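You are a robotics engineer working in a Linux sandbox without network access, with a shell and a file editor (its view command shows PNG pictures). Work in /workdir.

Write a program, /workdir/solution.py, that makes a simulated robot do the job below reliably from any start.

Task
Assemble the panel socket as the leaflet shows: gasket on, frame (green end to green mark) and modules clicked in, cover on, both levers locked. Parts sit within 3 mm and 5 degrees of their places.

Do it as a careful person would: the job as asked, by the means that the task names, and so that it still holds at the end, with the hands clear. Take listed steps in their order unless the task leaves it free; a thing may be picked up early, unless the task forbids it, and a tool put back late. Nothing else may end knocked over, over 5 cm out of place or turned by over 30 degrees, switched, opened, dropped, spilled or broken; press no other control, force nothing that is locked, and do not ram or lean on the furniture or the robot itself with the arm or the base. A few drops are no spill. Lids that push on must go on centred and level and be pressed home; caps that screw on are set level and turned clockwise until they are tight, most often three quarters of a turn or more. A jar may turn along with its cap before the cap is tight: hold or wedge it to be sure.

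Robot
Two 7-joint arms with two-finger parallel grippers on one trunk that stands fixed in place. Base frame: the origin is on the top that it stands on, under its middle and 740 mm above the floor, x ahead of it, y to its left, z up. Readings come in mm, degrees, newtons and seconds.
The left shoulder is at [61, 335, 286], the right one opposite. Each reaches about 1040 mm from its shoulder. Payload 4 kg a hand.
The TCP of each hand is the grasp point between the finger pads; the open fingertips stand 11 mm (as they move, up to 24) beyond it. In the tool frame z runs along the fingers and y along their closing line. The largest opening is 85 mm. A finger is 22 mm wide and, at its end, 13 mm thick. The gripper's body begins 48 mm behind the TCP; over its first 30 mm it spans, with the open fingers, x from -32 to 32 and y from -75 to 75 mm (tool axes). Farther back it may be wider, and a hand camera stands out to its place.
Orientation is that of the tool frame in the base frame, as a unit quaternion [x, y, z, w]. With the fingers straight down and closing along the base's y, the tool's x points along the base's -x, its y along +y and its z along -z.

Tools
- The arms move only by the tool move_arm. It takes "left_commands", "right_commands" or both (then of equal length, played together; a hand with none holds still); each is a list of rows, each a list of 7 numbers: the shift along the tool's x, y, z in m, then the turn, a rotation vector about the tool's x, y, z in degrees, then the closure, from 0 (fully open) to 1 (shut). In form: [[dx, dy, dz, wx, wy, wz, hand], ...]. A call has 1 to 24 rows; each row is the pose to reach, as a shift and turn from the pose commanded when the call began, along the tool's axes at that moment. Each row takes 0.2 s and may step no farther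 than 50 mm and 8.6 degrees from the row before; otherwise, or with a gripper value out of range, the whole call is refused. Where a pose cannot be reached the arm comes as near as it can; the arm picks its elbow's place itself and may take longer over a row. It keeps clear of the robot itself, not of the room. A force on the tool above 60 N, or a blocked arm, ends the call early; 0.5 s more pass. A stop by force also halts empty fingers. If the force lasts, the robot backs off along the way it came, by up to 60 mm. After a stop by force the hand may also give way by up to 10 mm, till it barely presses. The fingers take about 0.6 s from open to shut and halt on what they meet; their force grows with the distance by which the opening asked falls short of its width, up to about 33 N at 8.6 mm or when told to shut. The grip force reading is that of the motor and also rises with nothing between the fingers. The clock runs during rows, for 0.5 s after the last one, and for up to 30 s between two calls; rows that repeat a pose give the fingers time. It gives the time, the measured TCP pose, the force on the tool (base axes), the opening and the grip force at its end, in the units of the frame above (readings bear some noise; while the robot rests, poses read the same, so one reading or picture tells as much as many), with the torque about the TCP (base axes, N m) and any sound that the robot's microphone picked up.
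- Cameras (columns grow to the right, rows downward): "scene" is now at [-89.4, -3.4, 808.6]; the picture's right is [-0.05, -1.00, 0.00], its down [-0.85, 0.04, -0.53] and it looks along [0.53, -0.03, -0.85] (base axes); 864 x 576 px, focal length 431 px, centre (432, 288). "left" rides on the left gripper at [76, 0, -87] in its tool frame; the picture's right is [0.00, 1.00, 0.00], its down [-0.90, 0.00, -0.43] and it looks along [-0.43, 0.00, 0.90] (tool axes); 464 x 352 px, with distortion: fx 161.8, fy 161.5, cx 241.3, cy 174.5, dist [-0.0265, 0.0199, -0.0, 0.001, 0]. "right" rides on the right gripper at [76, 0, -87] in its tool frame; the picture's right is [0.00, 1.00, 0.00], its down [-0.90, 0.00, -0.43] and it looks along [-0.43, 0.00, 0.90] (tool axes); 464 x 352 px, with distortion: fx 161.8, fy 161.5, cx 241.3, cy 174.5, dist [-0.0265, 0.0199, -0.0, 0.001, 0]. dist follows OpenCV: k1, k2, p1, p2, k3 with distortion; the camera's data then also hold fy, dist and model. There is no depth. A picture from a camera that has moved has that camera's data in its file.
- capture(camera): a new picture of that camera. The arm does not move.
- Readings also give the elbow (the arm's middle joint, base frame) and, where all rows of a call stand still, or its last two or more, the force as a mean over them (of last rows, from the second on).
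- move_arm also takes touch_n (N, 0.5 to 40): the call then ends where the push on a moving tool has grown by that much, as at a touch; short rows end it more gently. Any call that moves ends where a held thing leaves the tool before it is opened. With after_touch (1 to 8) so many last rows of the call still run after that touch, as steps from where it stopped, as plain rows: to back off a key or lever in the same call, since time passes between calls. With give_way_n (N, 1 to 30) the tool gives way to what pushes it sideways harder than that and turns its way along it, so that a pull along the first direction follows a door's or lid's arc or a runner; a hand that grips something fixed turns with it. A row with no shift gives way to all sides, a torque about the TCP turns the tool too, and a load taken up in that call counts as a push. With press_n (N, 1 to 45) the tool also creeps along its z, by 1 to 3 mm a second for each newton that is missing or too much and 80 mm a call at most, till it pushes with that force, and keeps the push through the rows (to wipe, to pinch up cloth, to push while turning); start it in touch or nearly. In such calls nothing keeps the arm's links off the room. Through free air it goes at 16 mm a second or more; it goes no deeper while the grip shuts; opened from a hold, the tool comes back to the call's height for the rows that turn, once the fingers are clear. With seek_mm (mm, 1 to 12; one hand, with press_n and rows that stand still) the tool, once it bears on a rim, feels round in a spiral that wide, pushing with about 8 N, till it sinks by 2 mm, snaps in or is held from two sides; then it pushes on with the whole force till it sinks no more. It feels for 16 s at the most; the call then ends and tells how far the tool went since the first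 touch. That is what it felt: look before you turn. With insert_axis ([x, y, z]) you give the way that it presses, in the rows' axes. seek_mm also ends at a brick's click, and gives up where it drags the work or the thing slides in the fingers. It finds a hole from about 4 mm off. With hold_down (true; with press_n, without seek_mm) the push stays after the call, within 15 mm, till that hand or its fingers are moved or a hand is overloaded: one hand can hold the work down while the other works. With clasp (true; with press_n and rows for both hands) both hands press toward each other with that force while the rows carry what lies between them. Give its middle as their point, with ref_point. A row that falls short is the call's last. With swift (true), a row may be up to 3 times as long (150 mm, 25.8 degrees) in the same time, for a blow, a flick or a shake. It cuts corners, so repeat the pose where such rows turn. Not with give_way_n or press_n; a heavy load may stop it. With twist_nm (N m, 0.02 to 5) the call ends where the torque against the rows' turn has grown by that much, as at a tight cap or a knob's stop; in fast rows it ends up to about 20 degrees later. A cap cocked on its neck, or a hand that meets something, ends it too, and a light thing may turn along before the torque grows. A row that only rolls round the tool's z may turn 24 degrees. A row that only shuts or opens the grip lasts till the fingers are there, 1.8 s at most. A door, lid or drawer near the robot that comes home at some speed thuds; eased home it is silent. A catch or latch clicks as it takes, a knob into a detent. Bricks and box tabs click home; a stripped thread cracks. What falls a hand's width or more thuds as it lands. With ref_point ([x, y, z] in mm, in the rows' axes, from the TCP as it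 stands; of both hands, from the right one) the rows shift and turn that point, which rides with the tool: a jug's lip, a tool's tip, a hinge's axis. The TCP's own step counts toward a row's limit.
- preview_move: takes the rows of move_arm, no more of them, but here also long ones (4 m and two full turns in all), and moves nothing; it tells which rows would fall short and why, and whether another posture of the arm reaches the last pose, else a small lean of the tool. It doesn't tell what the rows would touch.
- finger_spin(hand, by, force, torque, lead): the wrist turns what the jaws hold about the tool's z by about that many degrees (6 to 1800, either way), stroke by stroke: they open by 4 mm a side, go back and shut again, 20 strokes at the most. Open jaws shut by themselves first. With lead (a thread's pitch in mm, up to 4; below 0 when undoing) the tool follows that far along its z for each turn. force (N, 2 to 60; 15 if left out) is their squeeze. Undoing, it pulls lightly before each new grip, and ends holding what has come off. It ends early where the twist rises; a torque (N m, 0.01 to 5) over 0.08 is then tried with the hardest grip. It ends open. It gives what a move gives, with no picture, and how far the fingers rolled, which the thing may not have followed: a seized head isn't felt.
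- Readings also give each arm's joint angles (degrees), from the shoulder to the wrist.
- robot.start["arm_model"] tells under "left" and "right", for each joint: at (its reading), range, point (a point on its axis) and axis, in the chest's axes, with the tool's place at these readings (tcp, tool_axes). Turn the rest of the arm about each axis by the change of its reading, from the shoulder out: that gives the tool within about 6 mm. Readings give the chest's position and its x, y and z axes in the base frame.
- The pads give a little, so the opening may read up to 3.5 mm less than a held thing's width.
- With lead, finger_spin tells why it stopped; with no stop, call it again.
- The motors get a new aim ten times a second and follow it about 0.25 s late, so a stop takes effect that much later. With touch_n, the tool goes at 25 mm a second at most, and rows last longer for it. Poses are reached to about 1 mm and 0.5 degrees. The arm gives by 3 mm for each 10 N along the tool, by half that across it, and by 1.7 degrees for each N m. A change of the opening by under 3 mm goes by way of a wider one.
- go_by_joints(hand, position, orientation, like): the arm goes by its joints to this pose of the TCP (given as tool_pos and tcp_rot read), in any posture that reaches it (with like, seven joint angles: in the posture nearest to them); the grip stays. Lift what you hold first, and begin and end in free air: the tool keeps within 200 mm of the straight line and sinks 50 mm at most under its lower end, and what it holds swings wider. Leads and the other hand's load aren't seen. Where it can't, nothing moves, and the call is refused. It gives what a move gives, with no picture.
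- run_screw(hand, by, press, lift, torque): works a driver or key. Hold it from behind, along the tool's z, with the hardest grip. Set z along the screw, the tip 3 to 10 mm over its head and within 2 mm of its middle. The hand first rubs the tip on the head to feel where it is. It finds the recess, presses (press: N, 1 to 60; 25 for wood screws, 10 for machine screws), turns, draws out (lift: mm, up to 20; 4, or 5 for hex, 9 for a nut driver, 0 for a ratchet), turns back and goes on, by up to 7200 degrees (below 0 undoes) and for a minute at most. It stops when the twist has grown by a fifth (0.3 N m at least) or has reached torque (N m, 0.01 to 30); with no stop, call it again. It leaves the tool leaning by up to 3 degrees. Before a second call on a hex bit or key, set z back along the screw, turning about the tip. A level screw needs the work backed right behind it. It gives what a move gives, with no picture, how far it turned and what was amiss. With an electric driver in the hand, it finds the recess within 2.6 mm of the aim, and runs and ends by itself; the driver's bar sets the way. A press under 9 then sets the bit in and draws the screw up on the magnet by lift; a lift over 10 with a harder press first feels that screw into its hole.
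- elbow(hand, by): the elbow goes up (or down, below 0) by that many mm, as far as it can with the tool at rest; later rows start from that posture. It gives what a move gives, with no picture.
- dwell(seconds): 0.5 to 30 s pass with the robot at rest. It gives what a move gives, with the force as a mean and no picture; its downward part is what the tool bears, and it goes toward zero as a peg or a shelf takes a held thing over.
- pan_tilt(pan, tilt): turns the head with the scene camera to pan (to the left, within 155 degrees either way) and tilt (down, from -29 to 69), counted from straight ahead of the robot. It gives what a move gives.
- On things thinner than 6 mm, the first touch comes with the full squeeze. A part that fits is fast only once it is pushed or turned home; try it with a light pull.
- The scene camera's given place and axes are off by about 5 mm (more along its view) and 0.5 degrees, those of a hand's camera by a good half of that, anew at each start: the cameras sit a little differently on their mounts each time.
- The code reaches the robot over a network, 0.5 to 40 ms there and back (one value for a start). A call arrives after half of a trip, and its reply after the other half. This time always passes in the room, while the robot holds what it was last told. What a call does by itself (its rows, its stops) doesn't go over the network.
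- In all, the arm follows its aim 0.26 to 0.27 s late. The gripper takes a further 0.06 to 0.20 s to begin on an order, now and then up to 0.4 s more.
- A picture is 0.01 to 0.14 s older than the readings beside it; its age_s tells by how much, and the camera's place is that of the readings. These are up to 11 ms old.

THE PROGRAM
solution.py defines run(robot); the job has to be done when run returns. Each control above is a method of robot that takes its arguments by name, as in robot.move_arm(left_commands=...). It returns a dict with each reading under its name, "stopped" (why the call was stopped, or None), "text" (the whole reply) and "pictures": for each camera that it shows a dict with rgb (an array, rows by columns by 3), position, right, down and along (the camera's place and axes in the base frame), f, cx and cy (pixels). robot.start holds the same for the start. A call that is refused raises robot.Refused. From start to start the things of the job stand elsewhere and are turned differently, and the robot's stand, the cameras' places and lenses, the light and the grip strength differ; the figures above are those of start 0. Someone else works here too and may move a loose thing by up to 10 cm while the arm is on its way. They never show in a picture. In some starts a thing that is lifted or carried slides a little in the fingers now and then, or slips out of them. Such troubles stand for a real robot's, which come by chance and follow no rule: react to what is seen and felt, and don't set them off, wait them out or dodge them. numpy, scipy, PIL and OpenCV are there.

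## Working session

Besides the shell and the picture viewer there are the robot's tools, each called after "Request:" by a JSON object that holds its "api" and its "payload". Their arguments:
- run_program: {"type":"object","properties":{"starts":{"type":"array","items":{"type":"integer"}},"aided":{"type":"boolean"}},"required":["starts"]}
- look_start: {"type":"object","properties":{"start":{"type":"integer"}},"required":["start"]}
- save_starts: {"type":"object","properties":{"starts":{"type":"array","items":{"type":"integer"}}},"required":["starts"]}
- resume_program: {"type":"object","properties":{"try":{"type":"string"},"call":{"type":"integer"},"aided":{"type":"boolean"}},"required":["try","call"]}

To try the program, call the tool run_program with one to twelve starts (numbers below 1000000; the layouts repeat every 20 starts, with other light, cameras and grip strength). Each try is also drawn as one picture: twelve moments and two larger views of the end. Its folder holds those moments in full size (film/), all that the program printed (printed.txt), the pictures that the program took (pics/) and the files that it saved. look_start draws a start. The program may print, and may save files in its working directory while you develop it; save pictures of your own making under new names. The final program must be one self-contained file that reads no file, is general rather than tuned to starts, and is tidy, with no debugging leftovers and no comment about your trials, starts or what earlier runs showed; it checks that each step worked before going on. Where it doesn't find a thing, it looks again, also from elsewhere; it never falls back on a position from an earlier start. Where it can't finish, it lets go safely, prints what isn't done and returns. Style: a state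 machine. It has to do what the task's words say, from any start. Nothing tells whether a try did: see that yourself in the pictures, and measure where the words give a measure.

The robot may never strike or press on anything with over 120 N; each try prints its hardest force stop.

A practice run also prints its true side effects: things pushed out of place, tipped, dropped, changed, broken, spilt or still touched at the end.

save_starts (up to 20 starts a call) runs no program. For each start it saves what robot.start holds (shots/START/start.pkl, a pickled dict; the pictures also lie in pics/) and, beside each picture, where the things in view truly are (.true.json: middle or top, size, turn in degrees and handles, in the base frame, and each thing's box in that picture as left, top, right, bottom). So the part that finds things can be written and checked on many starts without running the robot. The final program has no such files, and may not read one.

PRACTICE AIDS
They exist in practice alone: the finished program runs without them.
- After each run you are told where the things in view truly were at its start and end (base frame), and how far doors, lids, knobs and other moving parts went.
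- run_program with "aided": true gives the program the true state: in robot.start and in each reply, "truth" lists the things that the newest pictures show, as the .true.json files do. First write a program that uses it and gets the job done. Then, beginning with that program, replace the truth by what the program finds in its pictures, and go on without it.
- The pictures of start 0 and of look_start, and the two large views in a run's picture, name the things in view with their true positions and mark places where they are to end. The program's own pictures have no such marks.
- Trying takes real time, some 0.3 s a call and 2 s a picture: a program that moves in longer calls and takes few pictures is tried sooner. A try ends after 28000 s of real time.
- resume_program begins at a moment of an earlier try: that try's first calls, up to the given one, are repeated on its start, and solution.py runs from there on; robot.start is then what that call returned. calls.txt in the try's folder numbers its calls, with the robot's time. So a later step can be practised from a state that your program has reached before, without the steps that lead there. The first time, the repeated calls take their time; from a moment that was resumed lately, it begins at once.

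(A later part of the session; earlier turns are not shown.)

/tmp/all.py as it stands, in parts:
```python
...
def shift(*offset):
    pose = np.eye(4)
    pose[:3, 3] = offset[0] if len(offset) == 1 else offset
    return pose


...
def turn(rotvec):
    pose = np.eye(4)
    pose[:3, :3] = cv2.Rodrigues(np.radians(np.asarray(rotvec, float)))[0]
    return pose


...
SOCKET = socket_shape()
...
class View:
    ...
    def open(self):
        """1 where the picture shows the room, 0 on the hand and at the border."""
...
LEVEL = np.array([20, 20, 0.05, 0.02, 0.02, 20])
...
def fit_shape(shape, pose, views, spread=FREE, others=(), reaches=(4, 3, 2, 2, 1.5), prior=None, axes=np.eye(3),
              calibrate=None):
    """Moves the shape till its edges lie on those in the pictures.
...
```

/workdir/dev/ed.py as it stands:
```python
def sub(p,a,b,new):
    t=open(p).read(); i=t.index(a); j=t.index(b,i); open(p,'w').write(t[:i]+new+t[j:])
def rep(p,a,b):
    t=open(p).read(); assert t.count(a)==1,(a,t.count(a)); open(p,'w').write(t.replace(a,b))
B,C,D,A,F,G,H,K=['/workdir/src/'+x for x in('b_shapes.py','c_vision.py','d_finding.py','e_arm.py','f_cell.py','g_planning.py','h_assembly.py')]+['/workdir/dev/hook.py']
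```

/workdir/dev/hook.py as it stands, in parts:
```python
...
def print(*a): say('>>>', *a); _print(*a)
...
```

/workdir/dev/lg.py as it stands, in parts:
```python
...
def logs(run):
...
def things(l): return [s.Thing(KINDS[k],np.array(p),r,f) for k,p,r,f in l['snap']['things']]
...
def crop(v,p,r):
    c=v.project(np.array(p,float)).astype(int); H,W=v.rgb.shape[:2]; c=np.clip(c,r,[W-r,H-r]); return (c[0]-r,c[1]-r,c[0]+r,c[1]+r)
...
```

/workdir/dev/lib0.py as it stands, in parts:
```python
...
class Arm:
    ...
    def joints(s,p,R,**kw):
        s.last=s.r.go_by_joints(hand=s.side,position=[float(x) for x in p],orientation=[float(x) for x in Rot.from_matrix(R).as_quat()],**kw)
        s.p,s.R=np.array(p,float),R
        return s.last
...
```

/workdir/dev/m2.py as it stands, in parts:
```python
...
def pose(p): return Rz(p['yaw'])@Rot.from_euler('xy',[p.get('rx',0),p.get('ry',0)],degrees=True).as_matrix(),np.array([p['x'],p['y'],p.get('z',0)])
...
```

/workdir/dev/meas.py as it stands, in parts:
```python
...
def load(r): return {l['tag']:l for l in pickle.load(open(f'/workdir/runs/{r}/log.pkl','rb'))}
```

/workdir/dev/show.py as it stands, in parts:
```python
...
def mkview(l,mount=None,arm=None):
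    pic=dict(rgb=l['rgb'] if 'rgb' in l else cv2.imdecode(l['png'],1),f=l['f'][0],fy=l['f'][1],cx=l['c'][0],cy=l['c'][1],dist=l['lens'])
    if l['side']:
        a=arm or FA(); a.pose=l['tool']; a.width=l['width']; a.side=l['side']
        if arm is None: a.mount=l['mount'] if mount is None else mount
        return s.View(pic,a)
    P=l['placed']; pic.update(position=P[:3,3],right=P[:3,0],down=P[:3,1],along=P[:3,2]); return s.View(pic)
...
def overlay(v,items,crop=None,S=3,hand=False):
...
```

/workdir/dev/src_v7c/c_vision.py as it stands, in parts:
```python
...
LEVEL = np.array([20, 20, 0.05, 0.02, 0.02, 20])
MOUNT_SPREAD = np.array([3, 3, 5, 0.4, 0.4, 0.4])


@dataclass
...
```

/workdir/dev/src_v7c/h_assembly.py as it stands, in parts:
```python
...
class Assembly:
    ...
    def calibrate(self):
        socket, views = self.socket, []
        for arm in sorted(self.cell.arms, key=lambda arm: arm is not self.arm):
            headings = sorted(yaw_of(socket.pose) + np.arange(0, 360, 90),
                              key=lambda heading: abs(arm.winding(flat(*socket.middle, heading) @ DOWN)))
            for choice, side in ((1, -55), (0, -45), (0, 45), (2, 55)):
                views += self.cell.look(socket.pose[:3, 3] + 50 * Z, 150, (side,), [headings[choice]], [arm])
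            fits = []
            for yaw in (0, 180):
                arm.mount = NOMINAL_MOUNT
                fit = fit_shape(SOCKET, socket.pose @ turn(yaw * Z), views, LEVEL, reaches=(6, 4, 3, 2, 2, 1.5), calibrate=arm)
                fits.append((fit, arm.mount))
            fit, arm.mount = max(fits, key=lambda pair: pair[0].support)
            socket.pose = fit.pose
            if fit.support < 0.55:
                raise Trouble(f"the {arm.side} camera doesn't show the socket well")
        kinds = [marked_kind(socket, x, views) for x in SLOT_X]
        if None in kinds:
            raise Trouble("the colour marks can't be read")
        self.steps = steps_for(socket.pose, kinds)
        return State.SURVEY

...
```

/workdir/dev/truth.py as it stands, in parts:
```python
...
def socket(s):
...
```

```bash
cd /workdir; cut -c1-200 runs/028_start50/dev.txt | sed -n '3,175p' | grep -v "press \|fit grasp"
```

```text
[45 61s]     fit calibrate 0.74 [ 2.6  0.1 -0. ] r[-0.   0.   0.2]
[45 61s]     fit calibrate 0.57 [-2.5 -0.2 -0. ] r[ 0.  -0.   0.3]
[67 97s]     fit calibrate 0.70 [-0.  -0.1 -0. ] r[ 0.   0.  -0.1]
[67 97s]     fit calibrate 0.56 [0.1 0.1 0. ] r[ 0.   0.  -0.1]
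[67 97s] socket [456.2 -35.3   0. ] r[ 0. -0. 45.] ['[-2.8  1.2 -1.5] r[ 0.2  0.2 -0.3]', '[-0.2  0.2  1.7] r[-0.1 -0.1  0. ]'] gfowbwpyc
[125 194s] survey soc0.43[0 0] lea0.55[100 361] boa0.51[268  24] sta0.55[-232   40] fra0.66[362  65] cov0.86[134  45] gas0.44[299 -57] ora0.85[-29 134] yel0.61[-349  -34] blu0.52[-185  246] pur0.56[-1
[125 194s] CHOOSE gasket cpu63
[135 226s]   look gasket 0.64 [299. -56.  16.] tilt0 err[-3.1 -1.6 -0.5] tilt0 2
[138 233s]   plan left INSERT cost1.5 g0.6 p0.0 w52.0 open68.0 d7.0 lean0 slide[0. 0. 0.]
[149 246s]     in hand [-1.8  2.   0.4] r[-0.1 -0.8  0. ] w52.2 sup0.73/0.73 err[-1.8  1.2 -0.4] tilt0
[153 250s]     in hand [-0.2  0.2  0.4] r[ 0.1 -0.3 -0.1] w52.2 sup0.73/0.73 err[-1.1  1.9 -0.7] tilt1
[157 256s]     down to 4.8 [-0.4  1.1  5.2] [ 0.2 -0.1]
[158 258s]     down to 4.8 [-0.5  1.5  7.7] [ 0.1 -0.2]
[170 269s]     fit check 0.67 [1.5 0.7 4. ] r[ 0.3 -5.5  0.2]
[170 269s] >>> check: the gasket doesn't sit in its place
[177 282s]    recover -> CHOOSE 
[177 282s] CHOOSE gasket cpu67
[186 294s]   look gasket 0.70 [ 1.  1. 69.] tilt7 err[-0.3  3.1 -1.9] tilt6 2
[194 305s]     fit check 0.58 [1.5 0.8 2.7] r[-0.1 -3.  -0.1]
[194 305s] >>> check: the gasket doesn't sit in its place
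[201 318s]    recover -> CHOOSE 
[201 318s] CHOOSE gasket cpu73
[210 329s]   look gasket 0.68 [ 1.  1. 69.] tilt7 err[-0.3  3.2 -1.6] tilt6 2
[218 338s]     fit check 0.66 [1.5 0.7 4.1] r[ 0.2 -5.4  0.2]
[218 338s] >>> check: the gasket doesn't sit in its place
[224 350s]    recover -> CHOOSE 
[224 350s] CHOOSE gasket cpu78
[235 364s]   look gasket 0.73 [ 1.  1. 69.] tilt7 err[-0.2  3.1 -2. ] tilt6 2
[237 368s]   plan left INSERT cost1.3 g0.6 p0.7 w52.0 open68.0 d7.0 lean7 slide[0. 0. 0.]
[247 380s]     in hand [-0.8  1.9  0.2] r[-0.2 -0.2 -0. ] w52.0 sup0.76/0.76 err[ 1.1  3.8 -0.2] tilt7
[252 384s]     in hand [-0.   0.1  0.3] r[ 0.   0.4 -0.1] w52.0 sup0.84/0.84 err[ 0.5  3.1 -1.4] tilt1
[255 389s]     down to 6.5 [-0.8  0.5  3.7] [-0.3 -1. ]
[256 390s]     down to 4.0 [-1.6  2.   5.6] [-0.2 -0.7]
[257 392s]     down to 3.9 [-2.   2.4  6.9] [-0.2 -0.7]
[267 401s]     fit check 0.64 [-0.6  0.1  1. ] r[0.1 0.1 0.6]
[267 401s]    check -> CHOOSE err[ 0.2  4.7 -5.5] tilt6
[267 401s] CHOOSE frame cpu82
[277 411s]   look frame 0.75 [364.  66.  15.] tilt3 err[-0.9  2.   0.7] tilt4 2
[279 420s]   plan left INSERT cost0.3 g0.0 p0.0 w36.6 open52.6 d8.0 lean3 slide[0. 0. 0.]
[286 429s]     in hand [0.1 1.5 0.3] r[0.3 0.6 0.4] w36.4 sup0.68/0.68 err[-0.3 -1.3 -0.2] tilt4
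[291 437s]     in hand [1.8 0.2 0.6] r[-0.   1.3 -0.1] w36.4 sup0.70/0.70 err[-2.2  0.6  2.3] tilt1
[298 445s]     move_arm  the force on the tool changed by as much as was asked; the c
[298 445s]     down to 12.8 [1.1 1.4 0.9] [ 0.7 -0.2]
[299 451s]     move_arm  it sank and bears again, or is held from two sides; the comm
[299 451s]     seek to 7.6 [1.4 2.4 6.7] [ 1.4 -0.9]
[302 453s]     in hand [-0.7  0.2 -0.1] r[-0.  -2.5 -0.1] w36.4 sup0.70/0.70 err[-2.6  0.6  1.6] tilt6
[304 457s]     move_arm  the force on the tool changed by as much as was asked; the c
[304 457s]     down to 12.0 [1.  1.2 0.3] [ 1.4 -0.8]
[305 469s]     move_arm  it sank and bears again, or is held from two sides; the comm
[305 469s]     seek to 6.9 [0.4 1.4 7.2] [ 3.  -0.9]
[306 470s] >>> insert: the frame doesn't go in
[307 471s]    recover -> SET_DOWN 
[312 478s]     in hand [-1.   0.1 -0.1] r[-0.  -3.5 -0. ] w36.7 sup0.72/0.72 err[-0.2  2.2  1. ] tilt6
[314 481s]     move_arm  the force on the tool changed by as much as was asked; the c
[316 483s]    set_down -> LOOK 
[324 490s]   look frame 0.72 [-274.  171.   11.] tilt0 err[ 1.1  2.2 -0. ] tilt0 2
[326 496s]   plan left INSERT cost0.0 g0.0 p0.0 w36.6 open52.6 d8.0 lean0 slide[0. 0. 0.]
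[333 505s]     in hand [0.3 1.4 0.3] r[0.2 0.3 0.4] w36.4 sup0.73/0.73 err[ 0.4  1.5 -0.1] tilt0
[337 510s]     in hand [0.  0.4 0.2] r[ 0.1 -0.   0. ] w36.4 sup0.71/0.71 err[-0.9  2.  -1. ] tilt0
[340 515s]     down to 3.7 [0.8 1.9 4.8] [ 0.4 -0.5]
[341 516s]     move_arm  the force on the tool changed by as much as was asked; the c
[341 516s]     down to 3.7 [-1.9  3.2 14. ] [ 0.5 -0.5]
[342 528s]     move_arm snap it sank and bears again, or is held from two sides; the comm
[342 528s]     seek to -1.8 [-0.5 -0.8  7. ] [ 5.  -1.1]
[349 538s]   pressed CHECK True
[359 547s]     fit check 0.40 [ 0.3 -0.3  0.3] r[ 0.7 -0.6  0.2]
[359 547s]    check -> CHOOSE err[-4.8 -1.3  0. ] tilt0
[359 547s] CHOOSE orange module cpu94
[367 554s]   look orange module 0.68 [-24. 134.  17.] tilt0 err[-0.2  3.3  0. ] tilt0 2
[370 559s]   plan left INSERT cost0.1 g0.0 p0.0 w15.0 open31.0 d11.0 lean0 slide[0. 0. 0.]
[378 568s]     in hand [-1.8  1.4 -0.1] r[-0.1  0.4  0.4] w14.2 sup0.62/0.62 err[ 3.7  2.1 -2.2] tilt0
[382 574s]     in hand [0.1 0.2 0. ] r[ 0.  -0.2  0.1] w14.2 sup0.78/0.78 err[-4.1  1.9 -1.6] tilt0
[390 584s]     down to 11.4 [-1.9  1.2  3. ] [0.6 1.2]
[397 594s]     move_arm snap 
[398 595s]   pressed CHOOSE True
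[398 595s] CHOOSE white module cpu96
[408 604s]   look white module 0.74 [  66. -110.   17.] tilt0 err[-3.2 -0.  -0.1] tilt0 2
[411 611s]   plan left INSERT cost0.3 g0.0 p0.0 w15.0 open31.0 d11.0 lean0 slide[0. 0. 0.]
[419 621s]     in hand [ 0.5  1.7 -0. ] r[ 0.3 -0.5  0.2] w15.0 sup0.72/0.72 err[-2.6 -1.3 -0. ] tilt1
[424 626s]     in hand [ 0.   0.1 -0.1] r[ 0.   0.4 -0.1] w15.0 sup0.77/0.77 err[-3.7  0.4  0.6] tilt1
[432 636s]     down to 13.7 [1.2 2.7 1.8] [0.5 0.4]
[433 637s]     down to 12.7 [1.2 2.5 1.9] [0.2 0.4]
[440 647s]     move_arm snap 
[441 648s]   pressed CHOOSE True
[441 648s] CHOOSE blue module cpu99
[456 675s]     found 0.28 t0 err[-1.9 -1.6  0. ] tilt0
[456 675s] >>> look: the blue module is no longer where it was
[463 688s]    recover -> CHOOSE 
[463 688s] CHOOSE blue module cpu101
[494 739s]     found 0.37 t180 err[-3.3 -0.2  0.1] tilt0
[520 807s]     found 0.32 t180 err[1.2 2.3 0.1] tilt0
[520 807s] >>> search: the blue module isn't found
[527 822s]    recover -> CHOOSE 
[527 822s] CHOOSE blue module cpu130
[557 854s]     found 0.48 t180 err[-3.7 -0.5 -0.1] tilt0
[580 922s]     found 0.34 t0 err[0.8 1.7 0. ] tilt0
[580 922s] >>> search: the blue module isn't found
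[587 937s]    recover -> CHOOSE 
[587 937s] CHOOSE blue module cpu159
[619 988s]     found 0.31 t0 err[-0.4 -0.8  0.1] tilt0
[644 1053s]     found 0.32 t0 err[1.  1.3 0. ] tilt0
[644 1053s] >>> search: the blue module isn't found
[651 1067s]    recover -> CHOOSE 
[651 1067s] CHOOSE blue module cpu185
[679 1097s]     found 0.45 t180 err[-2.6 -0.9 -0.1] tilt0
[704 1167s]     found 0.36 t0 err[1.1 1.8 0. ] tilt0
[704 1167s]    search -> ORIENT 
[704 1167s]   look blue module 0.36 [-180.  250.   17.] tilt0 err[1.1 1.9 0. ] tilt0 3
[711 1187s]   plan right INSERT cost3.8 g2.1 p0.3 w15.0 open31.0 d11.0 lean30 slide[0. 0. 0.]
[719 1197s]     in hand [-2.9 -0.1 -0.1] r[-0.  1. -0.] w15.0 sup0.72/0.72 err[-0.4 -1.7 -2.8] tilt2
[725 1208s]     in hand [ 1.  -0.1 -0. ] r[-0.  -0.3 -0. ] w14.2 sup0.67/0.67 err[1.1 0.1 0.6] tilt5
[730 1214s]     down to 18.0 [1.8 0.1 8.4] [ 2.4 -0.6]
[731 1221s]     move_arm  it sank and bears again, or is held from two sides; the comm
[731 1221s]     seek to 10.1 [1.  0.4 7.6] [ 2.4 -4.2]
[738 1232s]     move_arm snap 
[739 1233s]   pressed CHOOSE True
[739 1233s] CHOOSE white module cpu216
[749 1243s]   look white module 0.76 [-118.  115.   17.] tilt0 err[-0.3  3.6 -0.1] tilt0 2
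[751 1249s]   plan right INSERT cost0.1 g0.0 p0.0 w15.0 open31.0 d11.0 lean0 slide[0. 0. 0.]
[759 1258s]     in hand [ 0.7 -2.2  0. ] r[-0.2 -0.2 -0.4] w14.2 sup0.68/0.68 err[0.5 3.5 0.5] tilt0
[764 1263s]     in hand [ 0.  -0.5  0.1] r[-0.  -0.2 -0. ] w14.2 sup0.72/0.72 err[0.  3.8 0.3] tilt1
[765 1265s]     move_arm  the force on the tool changed by as much as was asked; the c
[766 1273s]     move_arm  it sank and bears again, or is held from two sides; the comm
[766 1273s]     seek to 16.7 [-0.  -0.1  6.8] [4.7 0.2]
[769 1275s]     in hand [-0.1  0.   0.1] r[-0.1  0.2  0.2] w14.2 sup0.74/0.74 err[0.9 3.9 0.2] tilt1
[770 1277s]     move_arm  the force on the tool changed by as much as was asked; the c
[771 1283s]     move_arm  it sank and bears again, or is held from two sides; the comm
[771 1283s]     seek to 18.7 [-0.6 -0.2  6.9] [2.2 3.6]
[772 1284s] >>> insert: the white module doesn't go in
[773 1285s]    recover -> SET_DOWN 
[778 1291s]     in hand [-0.1  0.   0.1] r[-0.2 -0.   0.2] w14.2 sup0.81/0.81 err[-2.5  3.  -0.7] tilt0
[780 1296s]     move_arm  the force on the tool changed by as much as was asked; the c
[782 1298s]    set_down -> LOOK 
[796 1324s]   look white module 0.53 [-193.  170.   17.] tilt0 err[2.4 2.2 0. ] tilt0 2
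[799 1330s]   plan left INSERT cost0.0 g0.0 p0.0 w15.0 open31.0 d11.0 lean0 slide[0. 0. 0.]
[807 1339s]     in hand [-0.3  1.7 -0. ] r[ 0.4 -0.8  0.1] w14.3 sup0.77/0.77 err[2.4 1.8 0.1] tilt0
[811 1346s]     in hand [-0.   0.1 -0. ] r[ 0.1  0.3 -0.1] w14.3 sup0.74/0.74 err[-2.8  0.9  0.2] tilt1
[813 1350s]     down to 18.2 [-1.2  1.6  6.3] [ 1.5 -1. ]
[814 1354s]     move_arm  it sank and bears again, or is held from two sides; the comm
[814 1354s]     seek to 10.0 [-1.9  1.6  7.2] [0.4 0.4]
[821 1364s]     move_arm snap 
[822 1365s]   pressed CHOOSE True
[822 1365s] CHOOSE purple module cpu224
[830 1374s]   look purple module 0.58 [-146.  -24.   20.] tilt13 err[-2.9  1.1  0. ] tilt14 2
[833 1382s]   plan left INSERT cost0.2 g0.0 p0.0 w15.0 open31.0 d11.0 lean13 slide[0. 0. 0.]
[843 1393s]     in hand [-1.   1.1 -0.1] r[-0.   1.2  0.3] w14.9 sup0.49/0.49 err[-3.1 -2.  -0.2] tilt13
[848 1399s]     in hand [-0.1 -0.  -0. ] r[-0.1  0.7  0.1] w14.9 sup0.51/0.51 err[-3.7  2.5 -0.7] tilt1
[856 1409s]     move_arm  the force on the tool changed by as much as was asked; the c
[856 1409s]     down to 18.1 [-2.4  1.9  9.6] [-0.8 -0.7]
[857 1416s]     move_arm  it sank and bears again, or is held from two sides; the comm
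```

```bash
cd /workdir; for r in runs/02[78]*; do echo "$r $(grep -a 'fit calibrate' $r/dev.txt | awk '{print $5}' | tr '\n' ' ') $(grep -a '\] socket' $r/dev.txt | cut -c10-150)"; done; head -8 runs/028_start42/dev.txt | cut -c1-200; head -4 runs/028_start50/dev.txt | cut -c1-200; cat /tmp/mc1.txt | tail -n +11; pkill -f mc.py
```

```text
runs/027_start40 0.85 0.63 0.85 0.64   socket [459.5 -35.4   0. ] r[-0. -0. 45.] ['[-1.5  1.5  3.3] r[0.4 0.2 0. ]', '[-2.2 -0.2 -5.6] r[ 0.2  0.1 -0. ]'] gfowbwpyc
runs/027_start41 0.88 0.66 0.85 0.65   socket [530.   35.4   0. ] r[-0.  -0.  44.9] ['[ 0.9 -2.8  4.5] r[ 0.1 -0.4 -0.3]', '[ 1.3 -1.5  0.5] r[ 0.1 -0.4  0.2]'] gfowbwpyc
runs/027_start46 0.90 0.80 0.87 0.73   socket [459.8  35.5   0. ] r[  0.   0. 135.] ['[-0.1 -3.5 -2.3] r[ 0.1  0.3 -0. ]', '[-2.7 -0.  -0. ] r[0.  0.4 0.3]'] gfowbwpyc
runs/027_start49 0.87 0.77 0.83 0.68   socket [459.8  35.6   0. ] r[ -0.    0.  135.2] ['[-1.3  0.9  2.5] r[ 0.2  0.3 -0.4]', '[-1.1 -0.3 -2.5] r[-0.2  0.  -0.1]'] gfowbwpyc
runs/027_start51 0.89 0.77 0.86 0.71  socket [459.9  35.5   0. ] r[  0.    0.  135.2] ['[ 2.2 -1.3 -2.2] r[ 0.1  0.  -0.3]', '[ 0.4 -1.1 -7.5] r[-0.1 -0.1 -0.2]'] gfowbwpyc
runs/027_start52 0.88 0.65 0.87 0.66  socket [530.2  35.6   0. ] r[-0.  -0.  44.9] ['[ 2.4 -0.6  3.9] r[-0.1 -0.2  0.4]', '[-0.3 -1.1 -4. ] r[ 0.  -0.2  0.2]'] gfowbwpyc
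runs/027_start57 0.91 0.82 0.89 0.74   socket [530.5 -35.3   0. ] r[ -0.    0.  135.1] ['[ 0.7 -0.5 -0.6] r[-0.  -0.1 -0.1]', '[ 0.1 -1.  -7.1] r[ 0.3  0.1 -0.1]'] gfowbwpyc
runs/027_start59 0.88 0.67 0.87 0.67   socket [459.4 176.8   0. ] r[-0. -0. 45.] ['[ 2.1 -0.7  0.7] r[ 0.2 -0.2 -0.1]', '[-0.4  1.   1.5] r[ 0.1 -0.1  0. ]'] gfowbwpyc
runs/028_start42 0.58 0.57 0.59 0.47  socket [459.7  32.6   0.1] r[ -0.   -0.  134.3] ['[ 0.6 -3.7  4.9] r[ 0.1 -0.6  1.1]', '[-0.5 -0.2  0.4] r[ 0.2  0.  -0.2]'] gfowbwpyc
runs/028_start43 0.67 0.54 0.75 0.62  socket [459.8  35.8   0. ] r[  0.    0.  134.9] ['[-0.3 -0.4  0.5] r[ 0.7 -0.1  0.4]', '[-0.5 -0.1  0.3] r[-0.   0.   0.2]'] gfowbwpyc
runs/028_start44 0.86 0.64 0.85 0.65   socket [388.6  35.4   0. ] r[ -0.   -0.  134.9] ['[-1.4 -0.3 -0.5] r[-0.  -0.2  0.2]', '[0.9 0.6 0.4] r[ 0.2 -0.1  0.4]'] gfowbwpyc
runs/028_start45 0.90 0.80 0.89 0.73   socket [530.5 -35.3   0. ] r[ -0.    0.  135.2] ['[-0.8 -0.4  3. ] r[-0.  -0.1 -0.3]', '[ 0.8 -3.   7.6] r[ 0.3 -0.1 -0.1]'] gfowbwpyc
runs/028_start47 0.89 0.80 0.88 0.73   socket [530.3 -35.2   0. ] r[ -0.    0.  134.9] ['[0.  1.4 3.2] r[ 0.2 -0.1 -0. ]', '[ 0.2 -0.8 -3.6] r[ 0.2 -0.1  0. ]'] gfowbwpyc
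runs/028_start48 0.87 0.75 0.85 0.68   socket [530.6 -35.3   0. ] r[ -0.    0.  135.1] ['[ 0.5  3.4 -6. ] r[ 0.3 -0.  -0.1]', '[-1.6  0.7 -4.3] r[ 0.1  0.1 -0.1]'] gfowbwpyc
runs/028_start50 0.74 0.57 0.70 0.56  socket [456.2 -35.3   0. ] r[ 0. -0. 45.] ['[-2.8  1.2 -1.5] r[ 0.2  0.2 -0.3]', '[-0.2  0.2  1.7] r[-0.1 -0.1  0. ]'] gfowbwpyc
runs/028_start53 0.84 0.74 0.79 0.63   socket [530.4 -35.1  -0. ] r[ -0.   0. 135.] ['[0.9 2.7 5.3] r[ 0.   0.1 -0. ]', '[-0.4  1.  -2.7] r[0.1 0.  0.5]'] gfowbwpyc
[15 23s]     fit locate 0.64 [ 0. -0.  0.] r[-0. -0.  0.]
[26 42s] located [455.6  35.9   0.1] r[ -0.   -0.  135.3] [0.18, 0.45] [array([ 2., -3.])]
[43 68s]     fit calibrate 0.58 [-0.5 -0.2 -0. ] r[ 0.   0.  -0.3]
[43 68s]     fit calibrate 0.57 [ 0.2  0.3 -0. ] r[-0.  -0.  -0.3]
[63 97s]     fit calibrate 0.59 [-4.7 -0.4 -0. ] r[ 0.  -0.  -0.7]
[63 97s]     fit calibrate 0.47 [0.7 0.6 0. ] r[-0.   0.  -0.9]
[63 97s] socket [459.7  32.6   0.1] r[ -0.   -0.  134.3] ['[ 0.6 -3.7  4.9] r[ 0.1 -0.6  1.1]', '[-0.5 -0.2  0.4] r[ 0.2  0.  -0.2]'] gfowbwpyc
[140 238s] survey soc0.18[0 0] lea0.45[-98 399] boa0.45[273  84] sta0.52[-235   28] fra0.67[ 191 -105] cov0.61[331 156] gas0.84[282   1] ora0.52[-156 -114] yel0.47[-281 -110] blu0.66[-165  125] pur0.4
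[16 24s]     fit locate 0.84 [ 0.  0. -0.] r[0. 0. 0.]
[26 37s] located [454.4 -37.1   0. ] r[ 0.  -0.  44.9] [0.43, 0.55] [array([-1., -2.])]
[45 61s]     fit calibrate 0.74 [ 2.6  0.1 -0. ] r[-0.   0.   0.2]
[45 61s]     fit calibrate 0.57 [-2.5 -0.2 -0. ] r[ 0.  -0.   0.3]
10 40 yellow module moves 1 [-113.  104.   15.] [306. -41.] [90.  0.  0.] stand 35 84s
11 51 blue module moves 1 [-178.  167.    7.] [ 468. -208.] [ 0. 90.  0.] stand 51 38s
12 52 cover moves 0 [314. 164.  19.] [637. 373.] [0. 0. 0.] board 24 1s
13 36 white module moves 3 [ 26. -59.  29.] [553.  25.] [180.   0.   0.] socket 0 156s
14 49 cover moves 3 [284. 257.  19.] [77. 53.] [180.   0.   0.] board 6 73s
15 40 yellow module moves 9 [-234.   49.   20.] [ 259. -166.] [ -0. -90.  -0.] stand 0 174s
16 36 white module moves 9 [ 47. -91.  15.] [561.  63.] [-90.  -0.  -0.] socket 13 271s
17 46 frame moves 2 [140. -33.  22.] [384. 158.] [-90.  -0.  -0.] board -0 53s
18 40 white module moves 3 [68. 83.  7.] [449.  71.] [ 0. 90.  0.] socket 2 58s
19 59 cover moves 2 [51. 82. 26.] [437. 271.] [90.  0.  0.] socket 1 45s
20 46 yellow module moves 1 [-26. -58.  19.] [519.  58.] [ 0. 90.  0.] socket 0 14s
21 51 gasket moves 0 [151.  16.   2.] [341. 131.] [0. 0. 0.] board 4 1s
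22 40 cover moves 1 [125.  -4.  19.] [551.  50.] [0. 0. 0.] board 3 9s
23 41 frame moves 2 [130.  11.  11.] [614. 135.] [180.   0.   0.] white module 19 19s
24 40 gasket moves 0 [323. -53.  16.] [725. 155.] [0. 0. 0.] board -0 0s
25 52 purple module moves 1 [-137.   51.    8.] [397. -25.] [ -0. -90.  -0.] stand 7 12s
26 41 cover moves 2 [218.  24.  33.] [667. 206.] [180.   0.   0.] board 0 60s
27 57 gasket moves 9 [249. -10.  17.] [361. 148.] [180.   0.   0.] board -0 18s
28 36 orange module moves 1 [-169.  166.    7.] [ 532. -272.] [ 0. 90.  0.] stand 56 12s
29 36 frame moves 0 [ 122. -119.   11.] [528. 135.] [0. 0. 0.] white module 3 1s
30 36 yellow module moves 3 [-118. -102.   17.] [686. -47.] [180.   0.   0.] socket 35 134s
31 51 orange module moves 3 [-101.   25.   17.] [514. -54.] [180.   0.   0.] socket 9 168s
```

```bash
cd /workdir/dev; export OMP_NUM_THREADS=1; cat sheet.py; cat > y4.py <<'EOF'
from lg import *
run=sys.argv[1]; L=logs(run); C=[l for l in L if l['tag']=='calibrate']
T=things([l for l in L if l['tag']=='survey'][0])
ims=[overlay(l['view'],[(s.SOCKET,T[0].pose)],crop(l['view'],T[0].middle,105),2) for l in C]
print([(l['side'],l['calls']) for l in C])
cv2.imwrite('v.png',np.vstack([np.hstack(ims[:4]),np.hstack((ims[4:]+ims)[:4])])[...,::-1])
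EOF
python3 y4.py 028_start42
```

```text
import sys,pickle,cv2,numpy as np
def sheet(ims,cols,out,scale=1,labels=None):
    ims=[cv2.resize(np.ascontiguousarray(i),None,fx=scale,fy=scale,interpolation=cv2.INTER_CUBIC) for i in ims]
    H=max(i.shape[0] for i in ims);W=max(i.shape[1] for i in ims)
    rows=(len(ims)+cols-1)//cols
    S=np.zeros((rows*H,cols*W,3),np.uint8)
    for k,i in enumerate(ims):
        if i.ndim==2: i=np.dstack([i]*3)
        i=np.clip(i,0,255).astype(np.uint8).copy()
        if labels: cv2.putText(i,str(labels[k]),(3,14),0,0.5,(255,0,255),1)
        S[k//cols*H:k//cols*H+i.shape[0],k%cols*W:k%cols*W+i.shape[1]]=i
    cv2.imwrite(out,S[:,:,::-1])
[('right', 31), ('right', 35), ('right', 39), ('right', 43), ('left', 51), ('left', 55), ('left', 59), ('left', 63)]
```

View /workdir/dev/v.png

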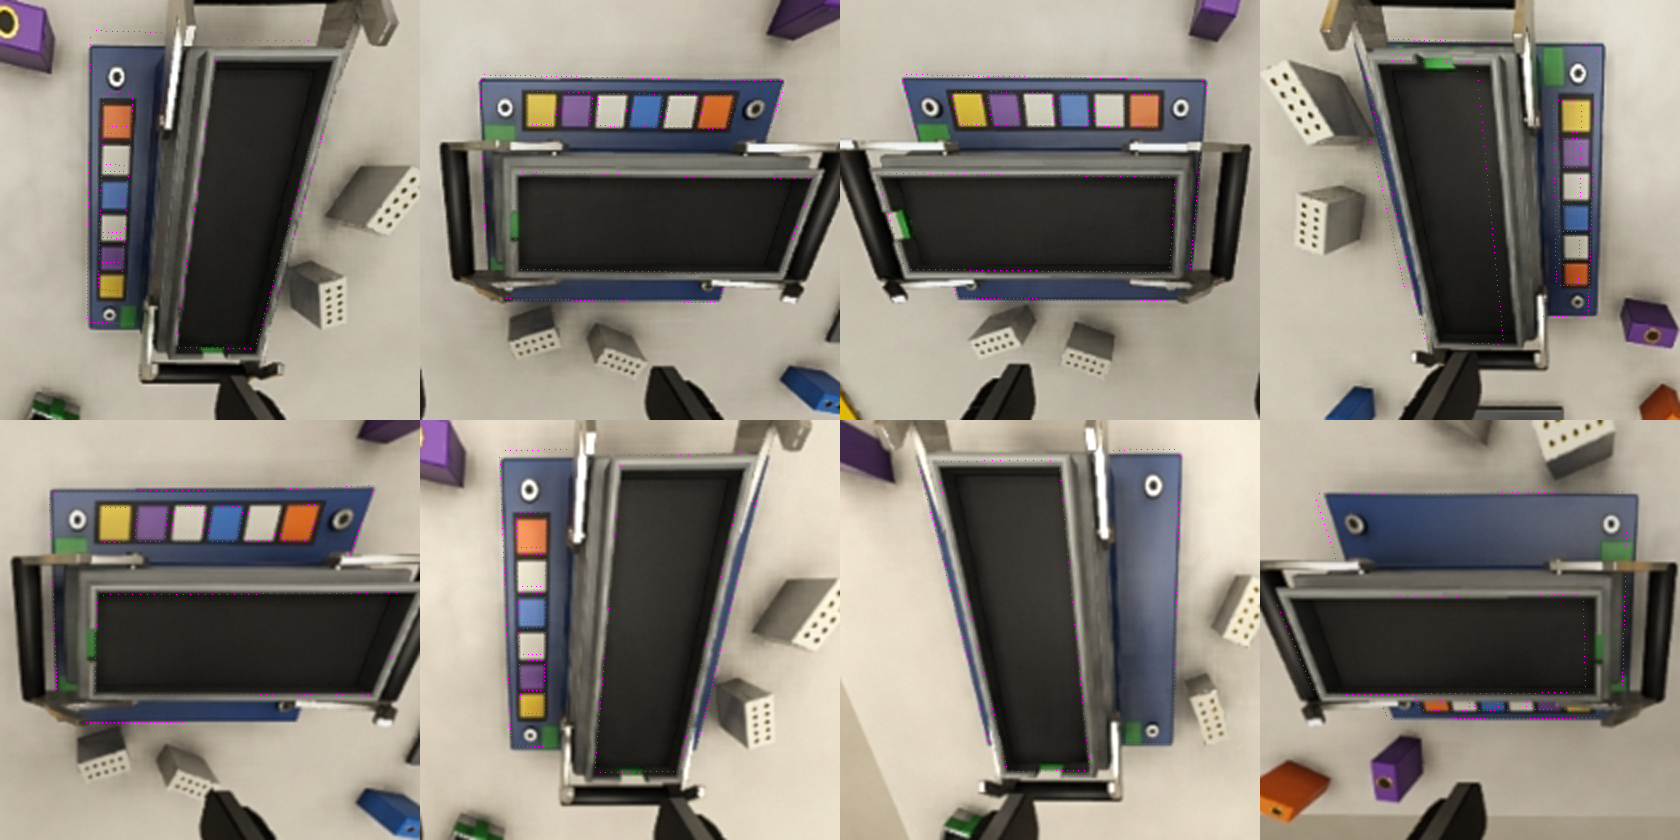

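```bash
cd /workdir/dev; export OMP_NUM_THREADS=1; cat > cal0.py <<'EOF'
from lg import *
import glob
out={}
for f in sorted(glob.glob('/workdir/runs/02[5-9]*/log.pkl')):
    run=f.split('/')[-2]; L=load(run); C=[l for l in L if l['tag']=='calibrate'][:8]
    lv={t['name']:t['centre'] for l in C for t in l['truth'] if 'lever' in t['name']}
    out[run]=(C,np.array(C[0]['snap']['things'][0][1]),np.mean(list(lv.values()),axis=0))
pickle.dump(out,open('/workdir/dev/cal.pkl','wb')); print(len(out))
EOF
python3 cal0.py; cat > cal1.py <<'EOF'
from lg import *
import itertools
from multiprocessing import Pool
DATA=pickle.load(open('/workdir/dev/cal.pkl','rb'))
def attempt(pose,views,arm,mount,reaches):
    arm.mount=mount; fit=s.fit_shape(s.SOCKET,pose,views,s.LEVEL,reaches=reaches,calibrate=arm); return fit,arm.mount
def old(pose,views,arm): return [attempt(pose@s.turn(y*s.Z),views,arm,s.NOMINAL_MOUNT,(6,4,3,2,2,1.5)) for y in (0,180)]
def wide(pose,views,arm): return [attempt(pose@s.turn(y*s.Z),views,arm,s.NOMINAL_MOUNT,(16,12,10,8,6,4,3,2,2,1.5)) for y in (0,180)]
def wider(pose,views,arm): return [attempt(pose@s.turn(y*s.Z),views,arm,s.NOMINAL_MOUNT,(30,24,20,16,12,10,8,6,4,3,2,2,1.5)) for y in (0,180)]
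def go(a):
    run,seed=a; C,P,true=DATA[run]; res=[]; rng=np.random.default_rng(seed*1000+len(run)+sum(map(ord,run)))
    if seed: P=s.shift(*rng.normal(0,3,2),0)@P@s.turn(rng.normal(0,.7)*s.Z)
    for f in [globals()[n] for n in sys.argv[1].split(',')]:
        arms={}; views=[]; pose=P; sup=[]; t0=time.time()
        for side,g in itertools.groupby(C,key=lambda l:l['side']):
            arm=FA(); arm.mount=s.NOMINAL_MOUNT; views+=[mkview(l,arm=arm) for l in g]
            fit,arm.mount=max(f(pose,views,arm),key=lambda p:p[0].support); pose=fit.pose; sup.append(fit.support)
        e=np.linalg.norm(pose[:2,3]-true[:2]); res.append((e,sup,time.time()-t0))
    return run,seed,res
if __name__=='__main__':
    R=[]
    with Pool(2) as p:
        for run,seed,res in p.imap(go,[(r,k) for r in DATA for k in range(int(sys.argv[2]))]):
            R.append([(e,min(sup),t) for e,sup,t in res])
            if any(e>1.3 or min(sup)<.75 for e,sup,t in res): print(run,seed,' | '.join(f'{e:.1f} {sup[0]:.2f} {sup[1]:.2f}' for e,sup,t in res))
    R=np.array(R); print(len(R),'bad',((R[...,0]>1.3)|(R[...,1]<.75)).sum(0),'time',R[...,2].mean(0))
EOF
python3 cal1.py old,wide,wider 3
```

```text
25
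026_start26 1 4.2 0.60 0.62 | 0.1 0.89 0.88 | 0.1 0.89 0.88
026_start26 2 3.1 0.71 0.65 | 0.1 0.89 0.88 | 0.1 0.89 0.88
026_start27 1 0.5 0.35 0.57 | 0.5 0.88 0.87 | 0.5 0.88 0.87
026_start31 1 8.8 0.43 0.52 | 0.6 0.88 0.86 | 0.6 0.88 0.86
026_start37 1 0.4 0.49 0.48 | 0.6 0.87 0.86 | 0.6 0.87 0.86
026_start39 1 3.4 0.77 0.67 | 0.5 0.86 0.84 | 0.5 0.86 0.84
027_start46 1 0.3 0.49 0.84 | 0.3 0.90 0.87 | 0.3 0.90 0.87
027_start51 1 0.5 0.71 0.69 | 0.7 0.89 0.86 | 0.7 0.89 0.86
027_start52 1 3.3 0.64 0.67 | 0.6 0.87 0.87 | 0.6 0.87 0.87
028_start42 0 2.4 0.58 0.59 | 0.7 0.86 0.85 | 0.7 0.86 0.85
028_start42 2 2.4 0.58 0.59 | 0.7 0.86 0.85 | 0.7 0.86 0.85
028_start43 0 0.9 0.67 0.75 | 0.5 0.82 0.81 | 0.5 0.82 0.81
028_start43 1 6.2 0.62 0.48 | 0.5 0.82 0.81 | 0.5 0.82 0.81
028_start43 2 0.4 0.63 0.81 | 0.5 0.82 0.81 | 0.5 0.82 0.81
028_start44 1 0.8 0.63 0.58 | 0.6 0.86 0.85 | 0.6 0.86 0.85
028_start48 2 4.0 0.51 0.47 | 0.6 0.87 0.85 | 0.6 0.87 0.85
028_start50 0 3.3 0.74 0.70 | 0.4 0.88 0.84 | 0.4 0.88 0.84
028_start50 2 1.3 0.75 0.63 | 0.4 0.88 0.84 | 0.4 0.88 0.84
028_start53 2 0.2 0.42 0.75 | 0.6 0.84 0.79 | 0.6 0.84 0.79
75 bad [19  0  0] time [0.9 1.8 2.9]
```

```bash
cd /workdir/dev; python3 - <<'EOF'
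from ed import *
rep(H,"""                fit = fit_shape(SOCKET, socket.pose @ turn(yaw * Z), views, LEVEL, reaches=(6, 4, 3, 2, 2, 1.5), calibrate=arm)
""","""                fit = fit_shape(SOCKET, socket.pose @ turn(yaw * Z), views, LEVEL, reaches=FROM_COARSE, calibrate=arm)
""")
rep(H,"if fit.support < 0.55:","if fit.support < 0.65:")
rep(C,"MOUNT_SPREAD = np.array([3, 3, 5, 0.4, 0.4, 0.4])\n","MOUNT_SPREAD = np.array([3, 3, 5, 0.4, 0.4, 0.4])\nFROM_COARSE = (24, 20, 16, 12, 10, 8, 6, 4, 3, 2, 2, 1.5)\n")
EOF
cat > y3.py <<'EOF'
import pickle,numpy as np,sys
J=pickle.load(open(f'/workdir/runs/{sys.argv[1]}/joints.pkl','rb')); k=2 if sys.argv[4]=='l' else 3
for j in J:
    if int(sys.argv[2])<=j[0]<=int(sys.argv[3]): print(j[0],j[1],*j[k])
EOF
python3 y3.py 028_start42 216 231 r; sed -n '218,232p' ../runs/028_start42/calls.txt | cut -c1-200; cd ..; echo; grep -a -B12 -A12 ">>> check" runs/028_start43/dev.txt | cut -c1-220; grep -a -A45 "CHOOSE cover" runs/028_start43/dev.txt | cut -c1-300 | head -50
```

```text
216 move_arm [457.9, 30.6, 102.4] [0.391, 0.921, -0.002, 0.003] [21.0, 49.0, -39.4, 82.7, 33.9, 60.5, 66.4] [356.4, -222.3, 565.6]
217 move_arm [452.9, 15.3, 93.7] [0.386, 0.922, -0.023, -0.002] [20.5, 49.6, -39.0, 83.4, 33.7, 61.7, 67.4] [361.5, -222.9, 561.1]
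218 move_arm [458.6, 17.8, 117.4] [0.39, 0.921, -0.018, 0.003] [20.4, 47.9, -39.6, 81.6, 32.7, 64.2, 68.0] [350.7, -229.9, 571.0]
219 dwell [459.0, 17.9, 117.8] [0.39, 0.921, -0.018, 0.004] [20.4, 47.8, -39.5, 81.6, 32.8, 64.1, 68.0] [350.2, -229.9, 571.7]
221 dwell [459.1, 18.1, 117.7] [0.389, 0.921, -0.017, 0.004] [20.4, 47.8, -39.5, 81.7, 32.9, 64.0, 68.0] [351.7, -228.5, 571.8]
222 move_arm [458.2, 16.5, 117.1] [0.392, 0.92, -0.021, 0.003] [20.5, 47.9, -39.3, 81.6, 32.7, 64.3, 67.8] [352.2, -229.2, 570.7]
223 move_arm [461.8, 23.5, 172.1] [0.38, 0.925, -0.005, 0.006] [19.7, 44.0, -41.7, 78.1, 30.5, 69.5, 71.1] [337.9, -239.6, 592.7]
225 move_arm [241.9, -695.2, 365.7] [0.974, 0.224, 0.008, -0.008] [-62.0, 13.4, 3.5, 80.2, -1.9, 87.2, 91.4] [100.8, -419.0, 693.5]
226 dwell [242.6, -695.4, 365.2] [0.974, 0.224, 0.008, -0.009] [-61.9, 13.5, 3.4, 80.2, -1.9, 87.1, 91.3] [103.6, -419.9, 695.5]
227 move_arm [241.4, -696.4, 365.7] [0.974, 0.224, 0.008, -0.008] [-62.1, 13.5, 3.5, 80.1, -2.0, 87.1, 91.6] [99.8, -418.1, 695.4]
229 move_arm [228.0, -692.6, 379.4] [0.976, 0.216, 0.002, -0.001] [-62.4, 11.7, 4.0, 79.9, -1.1, 88.5, 91.4] [95.6, -410.4, 698.1]
230 go_by_joints [229.1, -692.4, 380.2] [0.976, 0.216, 0.002, -0.001] [-62.3, 11.8, 4.0, 79.7, -1.1, 88.7, 91.2] [95.6, -410.4, 698.1]
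218 355.6 s move_arm
219 356.6 s dwell
220 356.6 s capture
221 357.7 s dwell
222 359.8 s move_arm
223 361.1 s move_arm
224 361.5 s preview_move
225 367.6 s move_arm
226 368.6 s dwell
227 370.2 s move_arm
228 370.2 s preview_move
229 372.0 s move_arm
230 372.8 s go_by_joints
231 373.2 s preview_move
232 378.6 s move_arm

[124 206s] survey soc0.48[0 0] lea0.65[-43 368] boa0.68[257  17] sta0.76[-235   30] fra0.64[-42 100] cov0.72[379  90] gas0.81[234 -65] ora0.74[-128  110] yel0.73[-238  149] blu0.62[ -61 -102] pur0.53[-154  163] whi0.63[-
[124 206s] CHOOSE gasket cpu62
[138 229s]   look gasket 0.63 [234. -65.  16.] tilt0 err[ 0.5  0.2 -0.6] tilt0 2
[140 233s]   plan right INSERT cost0.7 g0.6 p0.0 w52.0 open68.0 d7.0 lean0 slide[0. 0. 0.]
[142 234s]     fit grasp 0.81 [-0.1  0.5 -0. ] r[ 0.   0.  -0.2]
[147 242s]     in hand [ 0.  -0.2  0.5] r[-0.1 -0.5 -0. ] w52.0 sup0.86/0.86 err[-0.7  0.1 -0.4] tilt0
[151 246s]     in hand [-0.1  0.   0.4] r[-0.   0.1 -0. ] w52.0 sup0.81/0.81 err[ 0.1 -0.  -0.5] tilt0
[154 251s]     move_arm  the force on the tool changed by as much as was asked; the c
[154 251s]     down to 9.4 [-1.3  0.1  0.3] [0.6 0. ]
[155 253s]     move_arm  it sank and bears again, or is held from two sides; the comm
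[155 253s]     seek to 0.8 [-1.5 -1.8  6.3] [0.4 0.4]
[166 264s]     fit check 0.32 [ 0.5 -2.  -1.1] r[ 0.   0.6 -0.5]
[166 264s] >>> check: the gasket doesn't sit in its place
[172 276s]    recover -> CHOOSE 
[172 276s] CHOOSE gasket cpu66
[183 290s]   look gasket 0.60 [ 0.  0. 64.] tilt3 err[ 0.6 -0.1 -1.4] tilt0 2
[191 299s]     fit check 0.61 [ 0.7 -0.2 -0.7] r[0.4 0.6 0.3]
[191 299s]    check -> CHOOSE err[ 0.8 -0.2 -0.5] tilt0
[191 299s] CHOOSE frame cpu70
[200 308s]   look frame 0.72 [-42. 100.  16.] tilt7 err[-0.5 -1.1 -2. ] tilt8 2
[203 317s]   plan right INSERT cost0.1 g0.0 p0.0 w36.6 open52.6 d8.0 lean7 slide[0. 0. 0.]
[205 318s]     fit grasp 0.80 [ 0.2 -0.6 -0.1] r[-0.   0.  -0.1]
[210 326s]     in hand [ 0.4 -0.3 -0.4] r[ 0.   0.2 -0.5] w36.8 sup0.76/0.76 err[-0.1 -1.2 -1.7] tilt8
[215 331s]     in hand [ 0.2  0.2 -0.4] r[0.  0.1 0. ] w36.8 sup0.69/0.69 err[ 0.5 -0.3 -1.2] tilt1
[221 339s]     down to 0.8 [ 0.8  0.1 -0.9] [0.7 0.7]
[532 784s] CHOOSE cover cpu109
[542 798s]   look cover 0.89 [379.  90.  22.] tilt6 err[ 0.3 -0.1 -1. ] tilt5 2
[546 808s]   plan right INSERT cost2.3 g1.0 p0.9 w52.0 open68.0 d22.0 lean15 slide[0. 0. 0.]
[548 810s]     fit grasp 0.90 [-0.   0.1  0. ] r[ 0.  -0.   0.1]
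[555 820s]     in hand [ 0. -0. -0.] r[ 0.2 -1.  -0.3] w52.2 sup0.87/0.87 err[ 0.5  0.3 -0.9] tilt5
[555 820s] >>> insert: there is no way on with the cover
[556 821s]    recover -> SET_DOWN 
[556 821s] >>> set_down: there is no way on with the cover
[558 828s]     move_arm  the force on the tool changed by as much as was asked; the c
[566 849s]    recover -> CHOOSE 
[566 849s] CHOOSE cover cpu114
[577 868s]   look cover 0.89 [378.  92.  22.] tilt6 err[-0.3  0.1 -1. ] tilt5 2
[581 879s]   plan right INSERT cost2.7 g1.0 p1.2 w52.0 open68.0 d22.0 lean16 slide[8. 0. 0.]
[583 880s]     fit grasp 0.88 [-0.1  0.3  0. ] r[ 0.  0. -0.]
[589 889s]     in hand [ 0.4 -0.  -0.2] r[ 0.3 -1.3 -0.4] w52.5 sup0.85/0.85 err[ 0.4 -0.5 -1.2] tilt5
[594 898s]     in hand [ 0.1  0.  -0.1] r[ 0.1  0.  -0.1] w52.5 sup0.86/0.86 err[-0.5  0.  -1.9] tilt2
[599 906s]     down to 0.5 [ 0.2  0.7 -0.5] [-0.4  0.6]
[604 912s]     press 16.6 [ 0.9 -0.2 -0.5]
[605 914s]     press 3.0 [-0.  -0.3  0.4]
[606 916s]     press -0.3 [-0.4 -1.2  7.9]
[607 917s]   pressed CHECK False
[616 926s]     fit check 0.81 [-0.2  0.1 -0.5] r[-1.  -0.1 -0.4]
[616 926s]    check -> CHOOSE err[-0.2  0.8 -1.9] tilt0
[616 926s] CHOOSE  cpu120
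[621 940s]     arc 60.9 [-6.9 -2.7 -4.2]
[627 948s]     lever reach 77.5 [ 61.8 -26.5 242.5] [-0.0, 45.0]
[627 948s]    lock -> CHOOSE 
[627 948s] CHOOSE  cpu120
[632 962s]     arc 60.9 [ 3.5 -3.5 -6. ]
[638 971s]     lever reach 77.75 [ 57.3  -6.4 243.6] [-0.0, -0.0]
[638 971s]    lock -> CHOOSE 
[638 971s] CHOOSE  cpu121
[643 982s] >>> The socket is assembled.
[643 982s] >>> troubles 3 moves 0 cpu121 389 MB
```

```bash
cd /workdir; grep -a -A25 "CHOOSE cover" runs/028_start47/dev.txt | cut -c1-200 | head -22;  grep -a -B4 -A12 "LOST" runs/028_start48/dev.txt | cut -c1-170
```

```text
[394 596s] CHOOSE cover cpu95
[402 604s]   look cover 0.71 [100. 167.  19.] tilt0 err[-0.2 -0.4 -1.8] tilt0 2
[404 609s]   plan right INSERT cost0.2 g0.0 p0.0 w52.0 open68.0 d22.0 lean0 slide[0. 0. 0.]
[406 610s]     fit grasp 0.84 [-0.2  0.3  0. ] r[-0.  -0.   0.2]
[411 618s]     in hand [ 0.4 -1.   0.2] r[-0.2 -0.1 -0.4] w52.0 sup0.56/0.56 err[-1.4  0.8  4.2] tilt0
[415 624s]     in hand [ 0.8 -0.4  0. ] r[-0.   1.3 -0. ] w52.0 sup0.58/0.58 err[2.1 0.4 3.9] tilt0
[423 634s]     down to 5.1 [0.7 2.5 4.3] [-2.  -0.7]
[424 636s]     down to 4.8 [-0.4  1.9 12.2] [-2. -1.]
[425 644s]     move_arm  it sank and bears again, or is held from two sides; the comm
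[425 644s]     seek to 5.2 [-0.1  1.6  6.7] [-1.3 -1.7]
[428 646s]     in hand [ 0.  -0.2  0. ] r[0.  1.2 0.2] w52.0 sup0.54/0.54 err[1.6 0.2 3.6] tilt0
[432 653s]     move_arm  the force on the tool changed by as much as was asked; the c
[432 653s]     down to 8.2 [ 1.9 -0.6 -0.5] [ 1.2 -0.9]
[433 667s]     move_arm  it sank and bears again, or is held from two sides; the comm
[433 667s]     seek to 4.3 [ 1.4 -0.9  6.1] [ 0.2 -1.2]
[434 669s] >>> insert: the cover doesn't go in
[435 670s]    recover -> SET_DOWN 
[440 675s]     in hand [-0.7  1.2  3. ] r[0.2 1.1 0.6] w52.0 sup0.48/0.70 err[ 0.1  0.1 -0.4] tilt3
[442 679s]     move_arm  the force on the tool changed by as much as was asked; the c
[444 681s]    set_down -> LOOK 
[452 688s]   look cover 0.80 [ -3. 150.  19.] tilt0 err[-0.6 -0.3 -1.9] tilt0 2
[454 692s]   plan right INSERT cost0.0 g0.0 p0.0 w52.0 open68.0 d22.0 lean0 slide[0. 0. 0.]
[132 214s]   look gasket 0.83 [162. -72.  16.] tilt0 err[ 0.3  0.  -0.5] tilt0 2
[134 220s]   plan right INSERT cost0.9 g0.6 p0.0 w52.0 open68.0 d7.0 lean0 slide[0. 0. 0.]
[136 221s]     fit grasp 0.79 [-0.  0. -0.] r[0. 0. 0.]
[141 228s]     in hand [-0.1  0.2  0.2] r[ 0.  -0.8 -0. ] w51.9 sup0.84/0.84 err[ 0.3 -0.2 -0.1] tilt0
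[143 231s]     LOST t: 230.6 left_tool_pos: [228.9, 692.5, 379.8] left_tcp_rot: [0.976, -0.218, -0.002, 0.0] left_force: [0.3, -0.2, 0.5] left_wrist_torque: [-0.01, -0.03
[143 231s]     move_arm thud the held thing left the tool; the commanded pose is now the 
[143 231s] >>> insert: the right arm was stopped on its way
[150 244s]    recover -> CHOOSE 
[150 244s] CHOOSE gasket cpu72
[182 294s]     found 0.82 t0 err[-0.4 -0.2 -0.5] tilt0 | 0.29 t105 err[ 123.5 -131.4  119.7] tilt0 | 0.19 t83 err[  69.6 -129.6   31.7] tilt0
[194 335s]     found 0.82 t0 err[-0.2 -0.  -0.5] tilt0
[194 335s]    search -> ORIENT 
[194 335s]   look gasket 0.82 [159. -70.  16.] tilt0 err[-0.2 -0.  -0.5] tilt0 3
[196 340s]   plan right INSERT cost0.7 g0.6 p0.0 w52.0 open68.0 d7.0 lean0 slide[0. 0. 0.]
[198 341s]     fit grasp 0.82 [ 0.4  0.1 -0. ] r[0. 0. 0.]
[204 350s]     in hand [0.2 0.2 0.2] r[-0.  -0.9 -0. ] w51.8 sup0.85/0.85 err[-0.4 -0.3 -0.1] tilt0
[206 352s]     LOST t: 352.2 left_tool_pos: [229.0, 692.7, 379.8] left_tcp_rot: [0.977, -0.215, -0.002, 0.0] left_force: [0.6, -0.5, -0.3] left_wrist_torque: [-0.01, 0.02
[206 352s]     move_arm  the held thing left the tool; the commanded pose is now the 
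[206 352s] >>> insert: the right arm was stopped on its way
[213 365s]    recover -> CHOOSE 
[213 365s] CHOOSE gasket cpu110
[246 418s]     found 0.89 t13 err[-0.1 -0.3 -0.8] tilt167 | 0.24 t84 err[ 120.8 -133.4   32.7] tilt167 | 0.17 t0 err[ 110.5 -161.3   59.5] tilt167
[261 463s]     found 0.85 t13 err[ 0.2 -0.2 -1.2] tilt167
[261 463s]    search -> ORIENT 
[261 463s]   look gasket 0.85 [204. -37.  15.] tilt13 err[ 0.2 -0.2 -1.2] tilt167 3
[263 471s]   plan right INSERT cost1.7 g1.2 p0.2 w52.0 open68.0 d3.0 lean13 slide[0. 0. 0.]
[265 472s]     fit grasp 0.95 [-0.1  0.1 -0. ] r[0. 0. 0.]
[271 480s]     in hand [ 0.2  0.1 -0.3] r[ 0.1 -0.5  0.1] w52.1 sup0.88/0.88 err[ 0.2 -0.4 -0.9] tilt167
[275 485s]     in hand [ 0.1  0.  -0.2] r[0.1 0.1 0.1] w52.1 sup0.86/0.86 err[-0.4 -0.5 -1.3] tilt179
```

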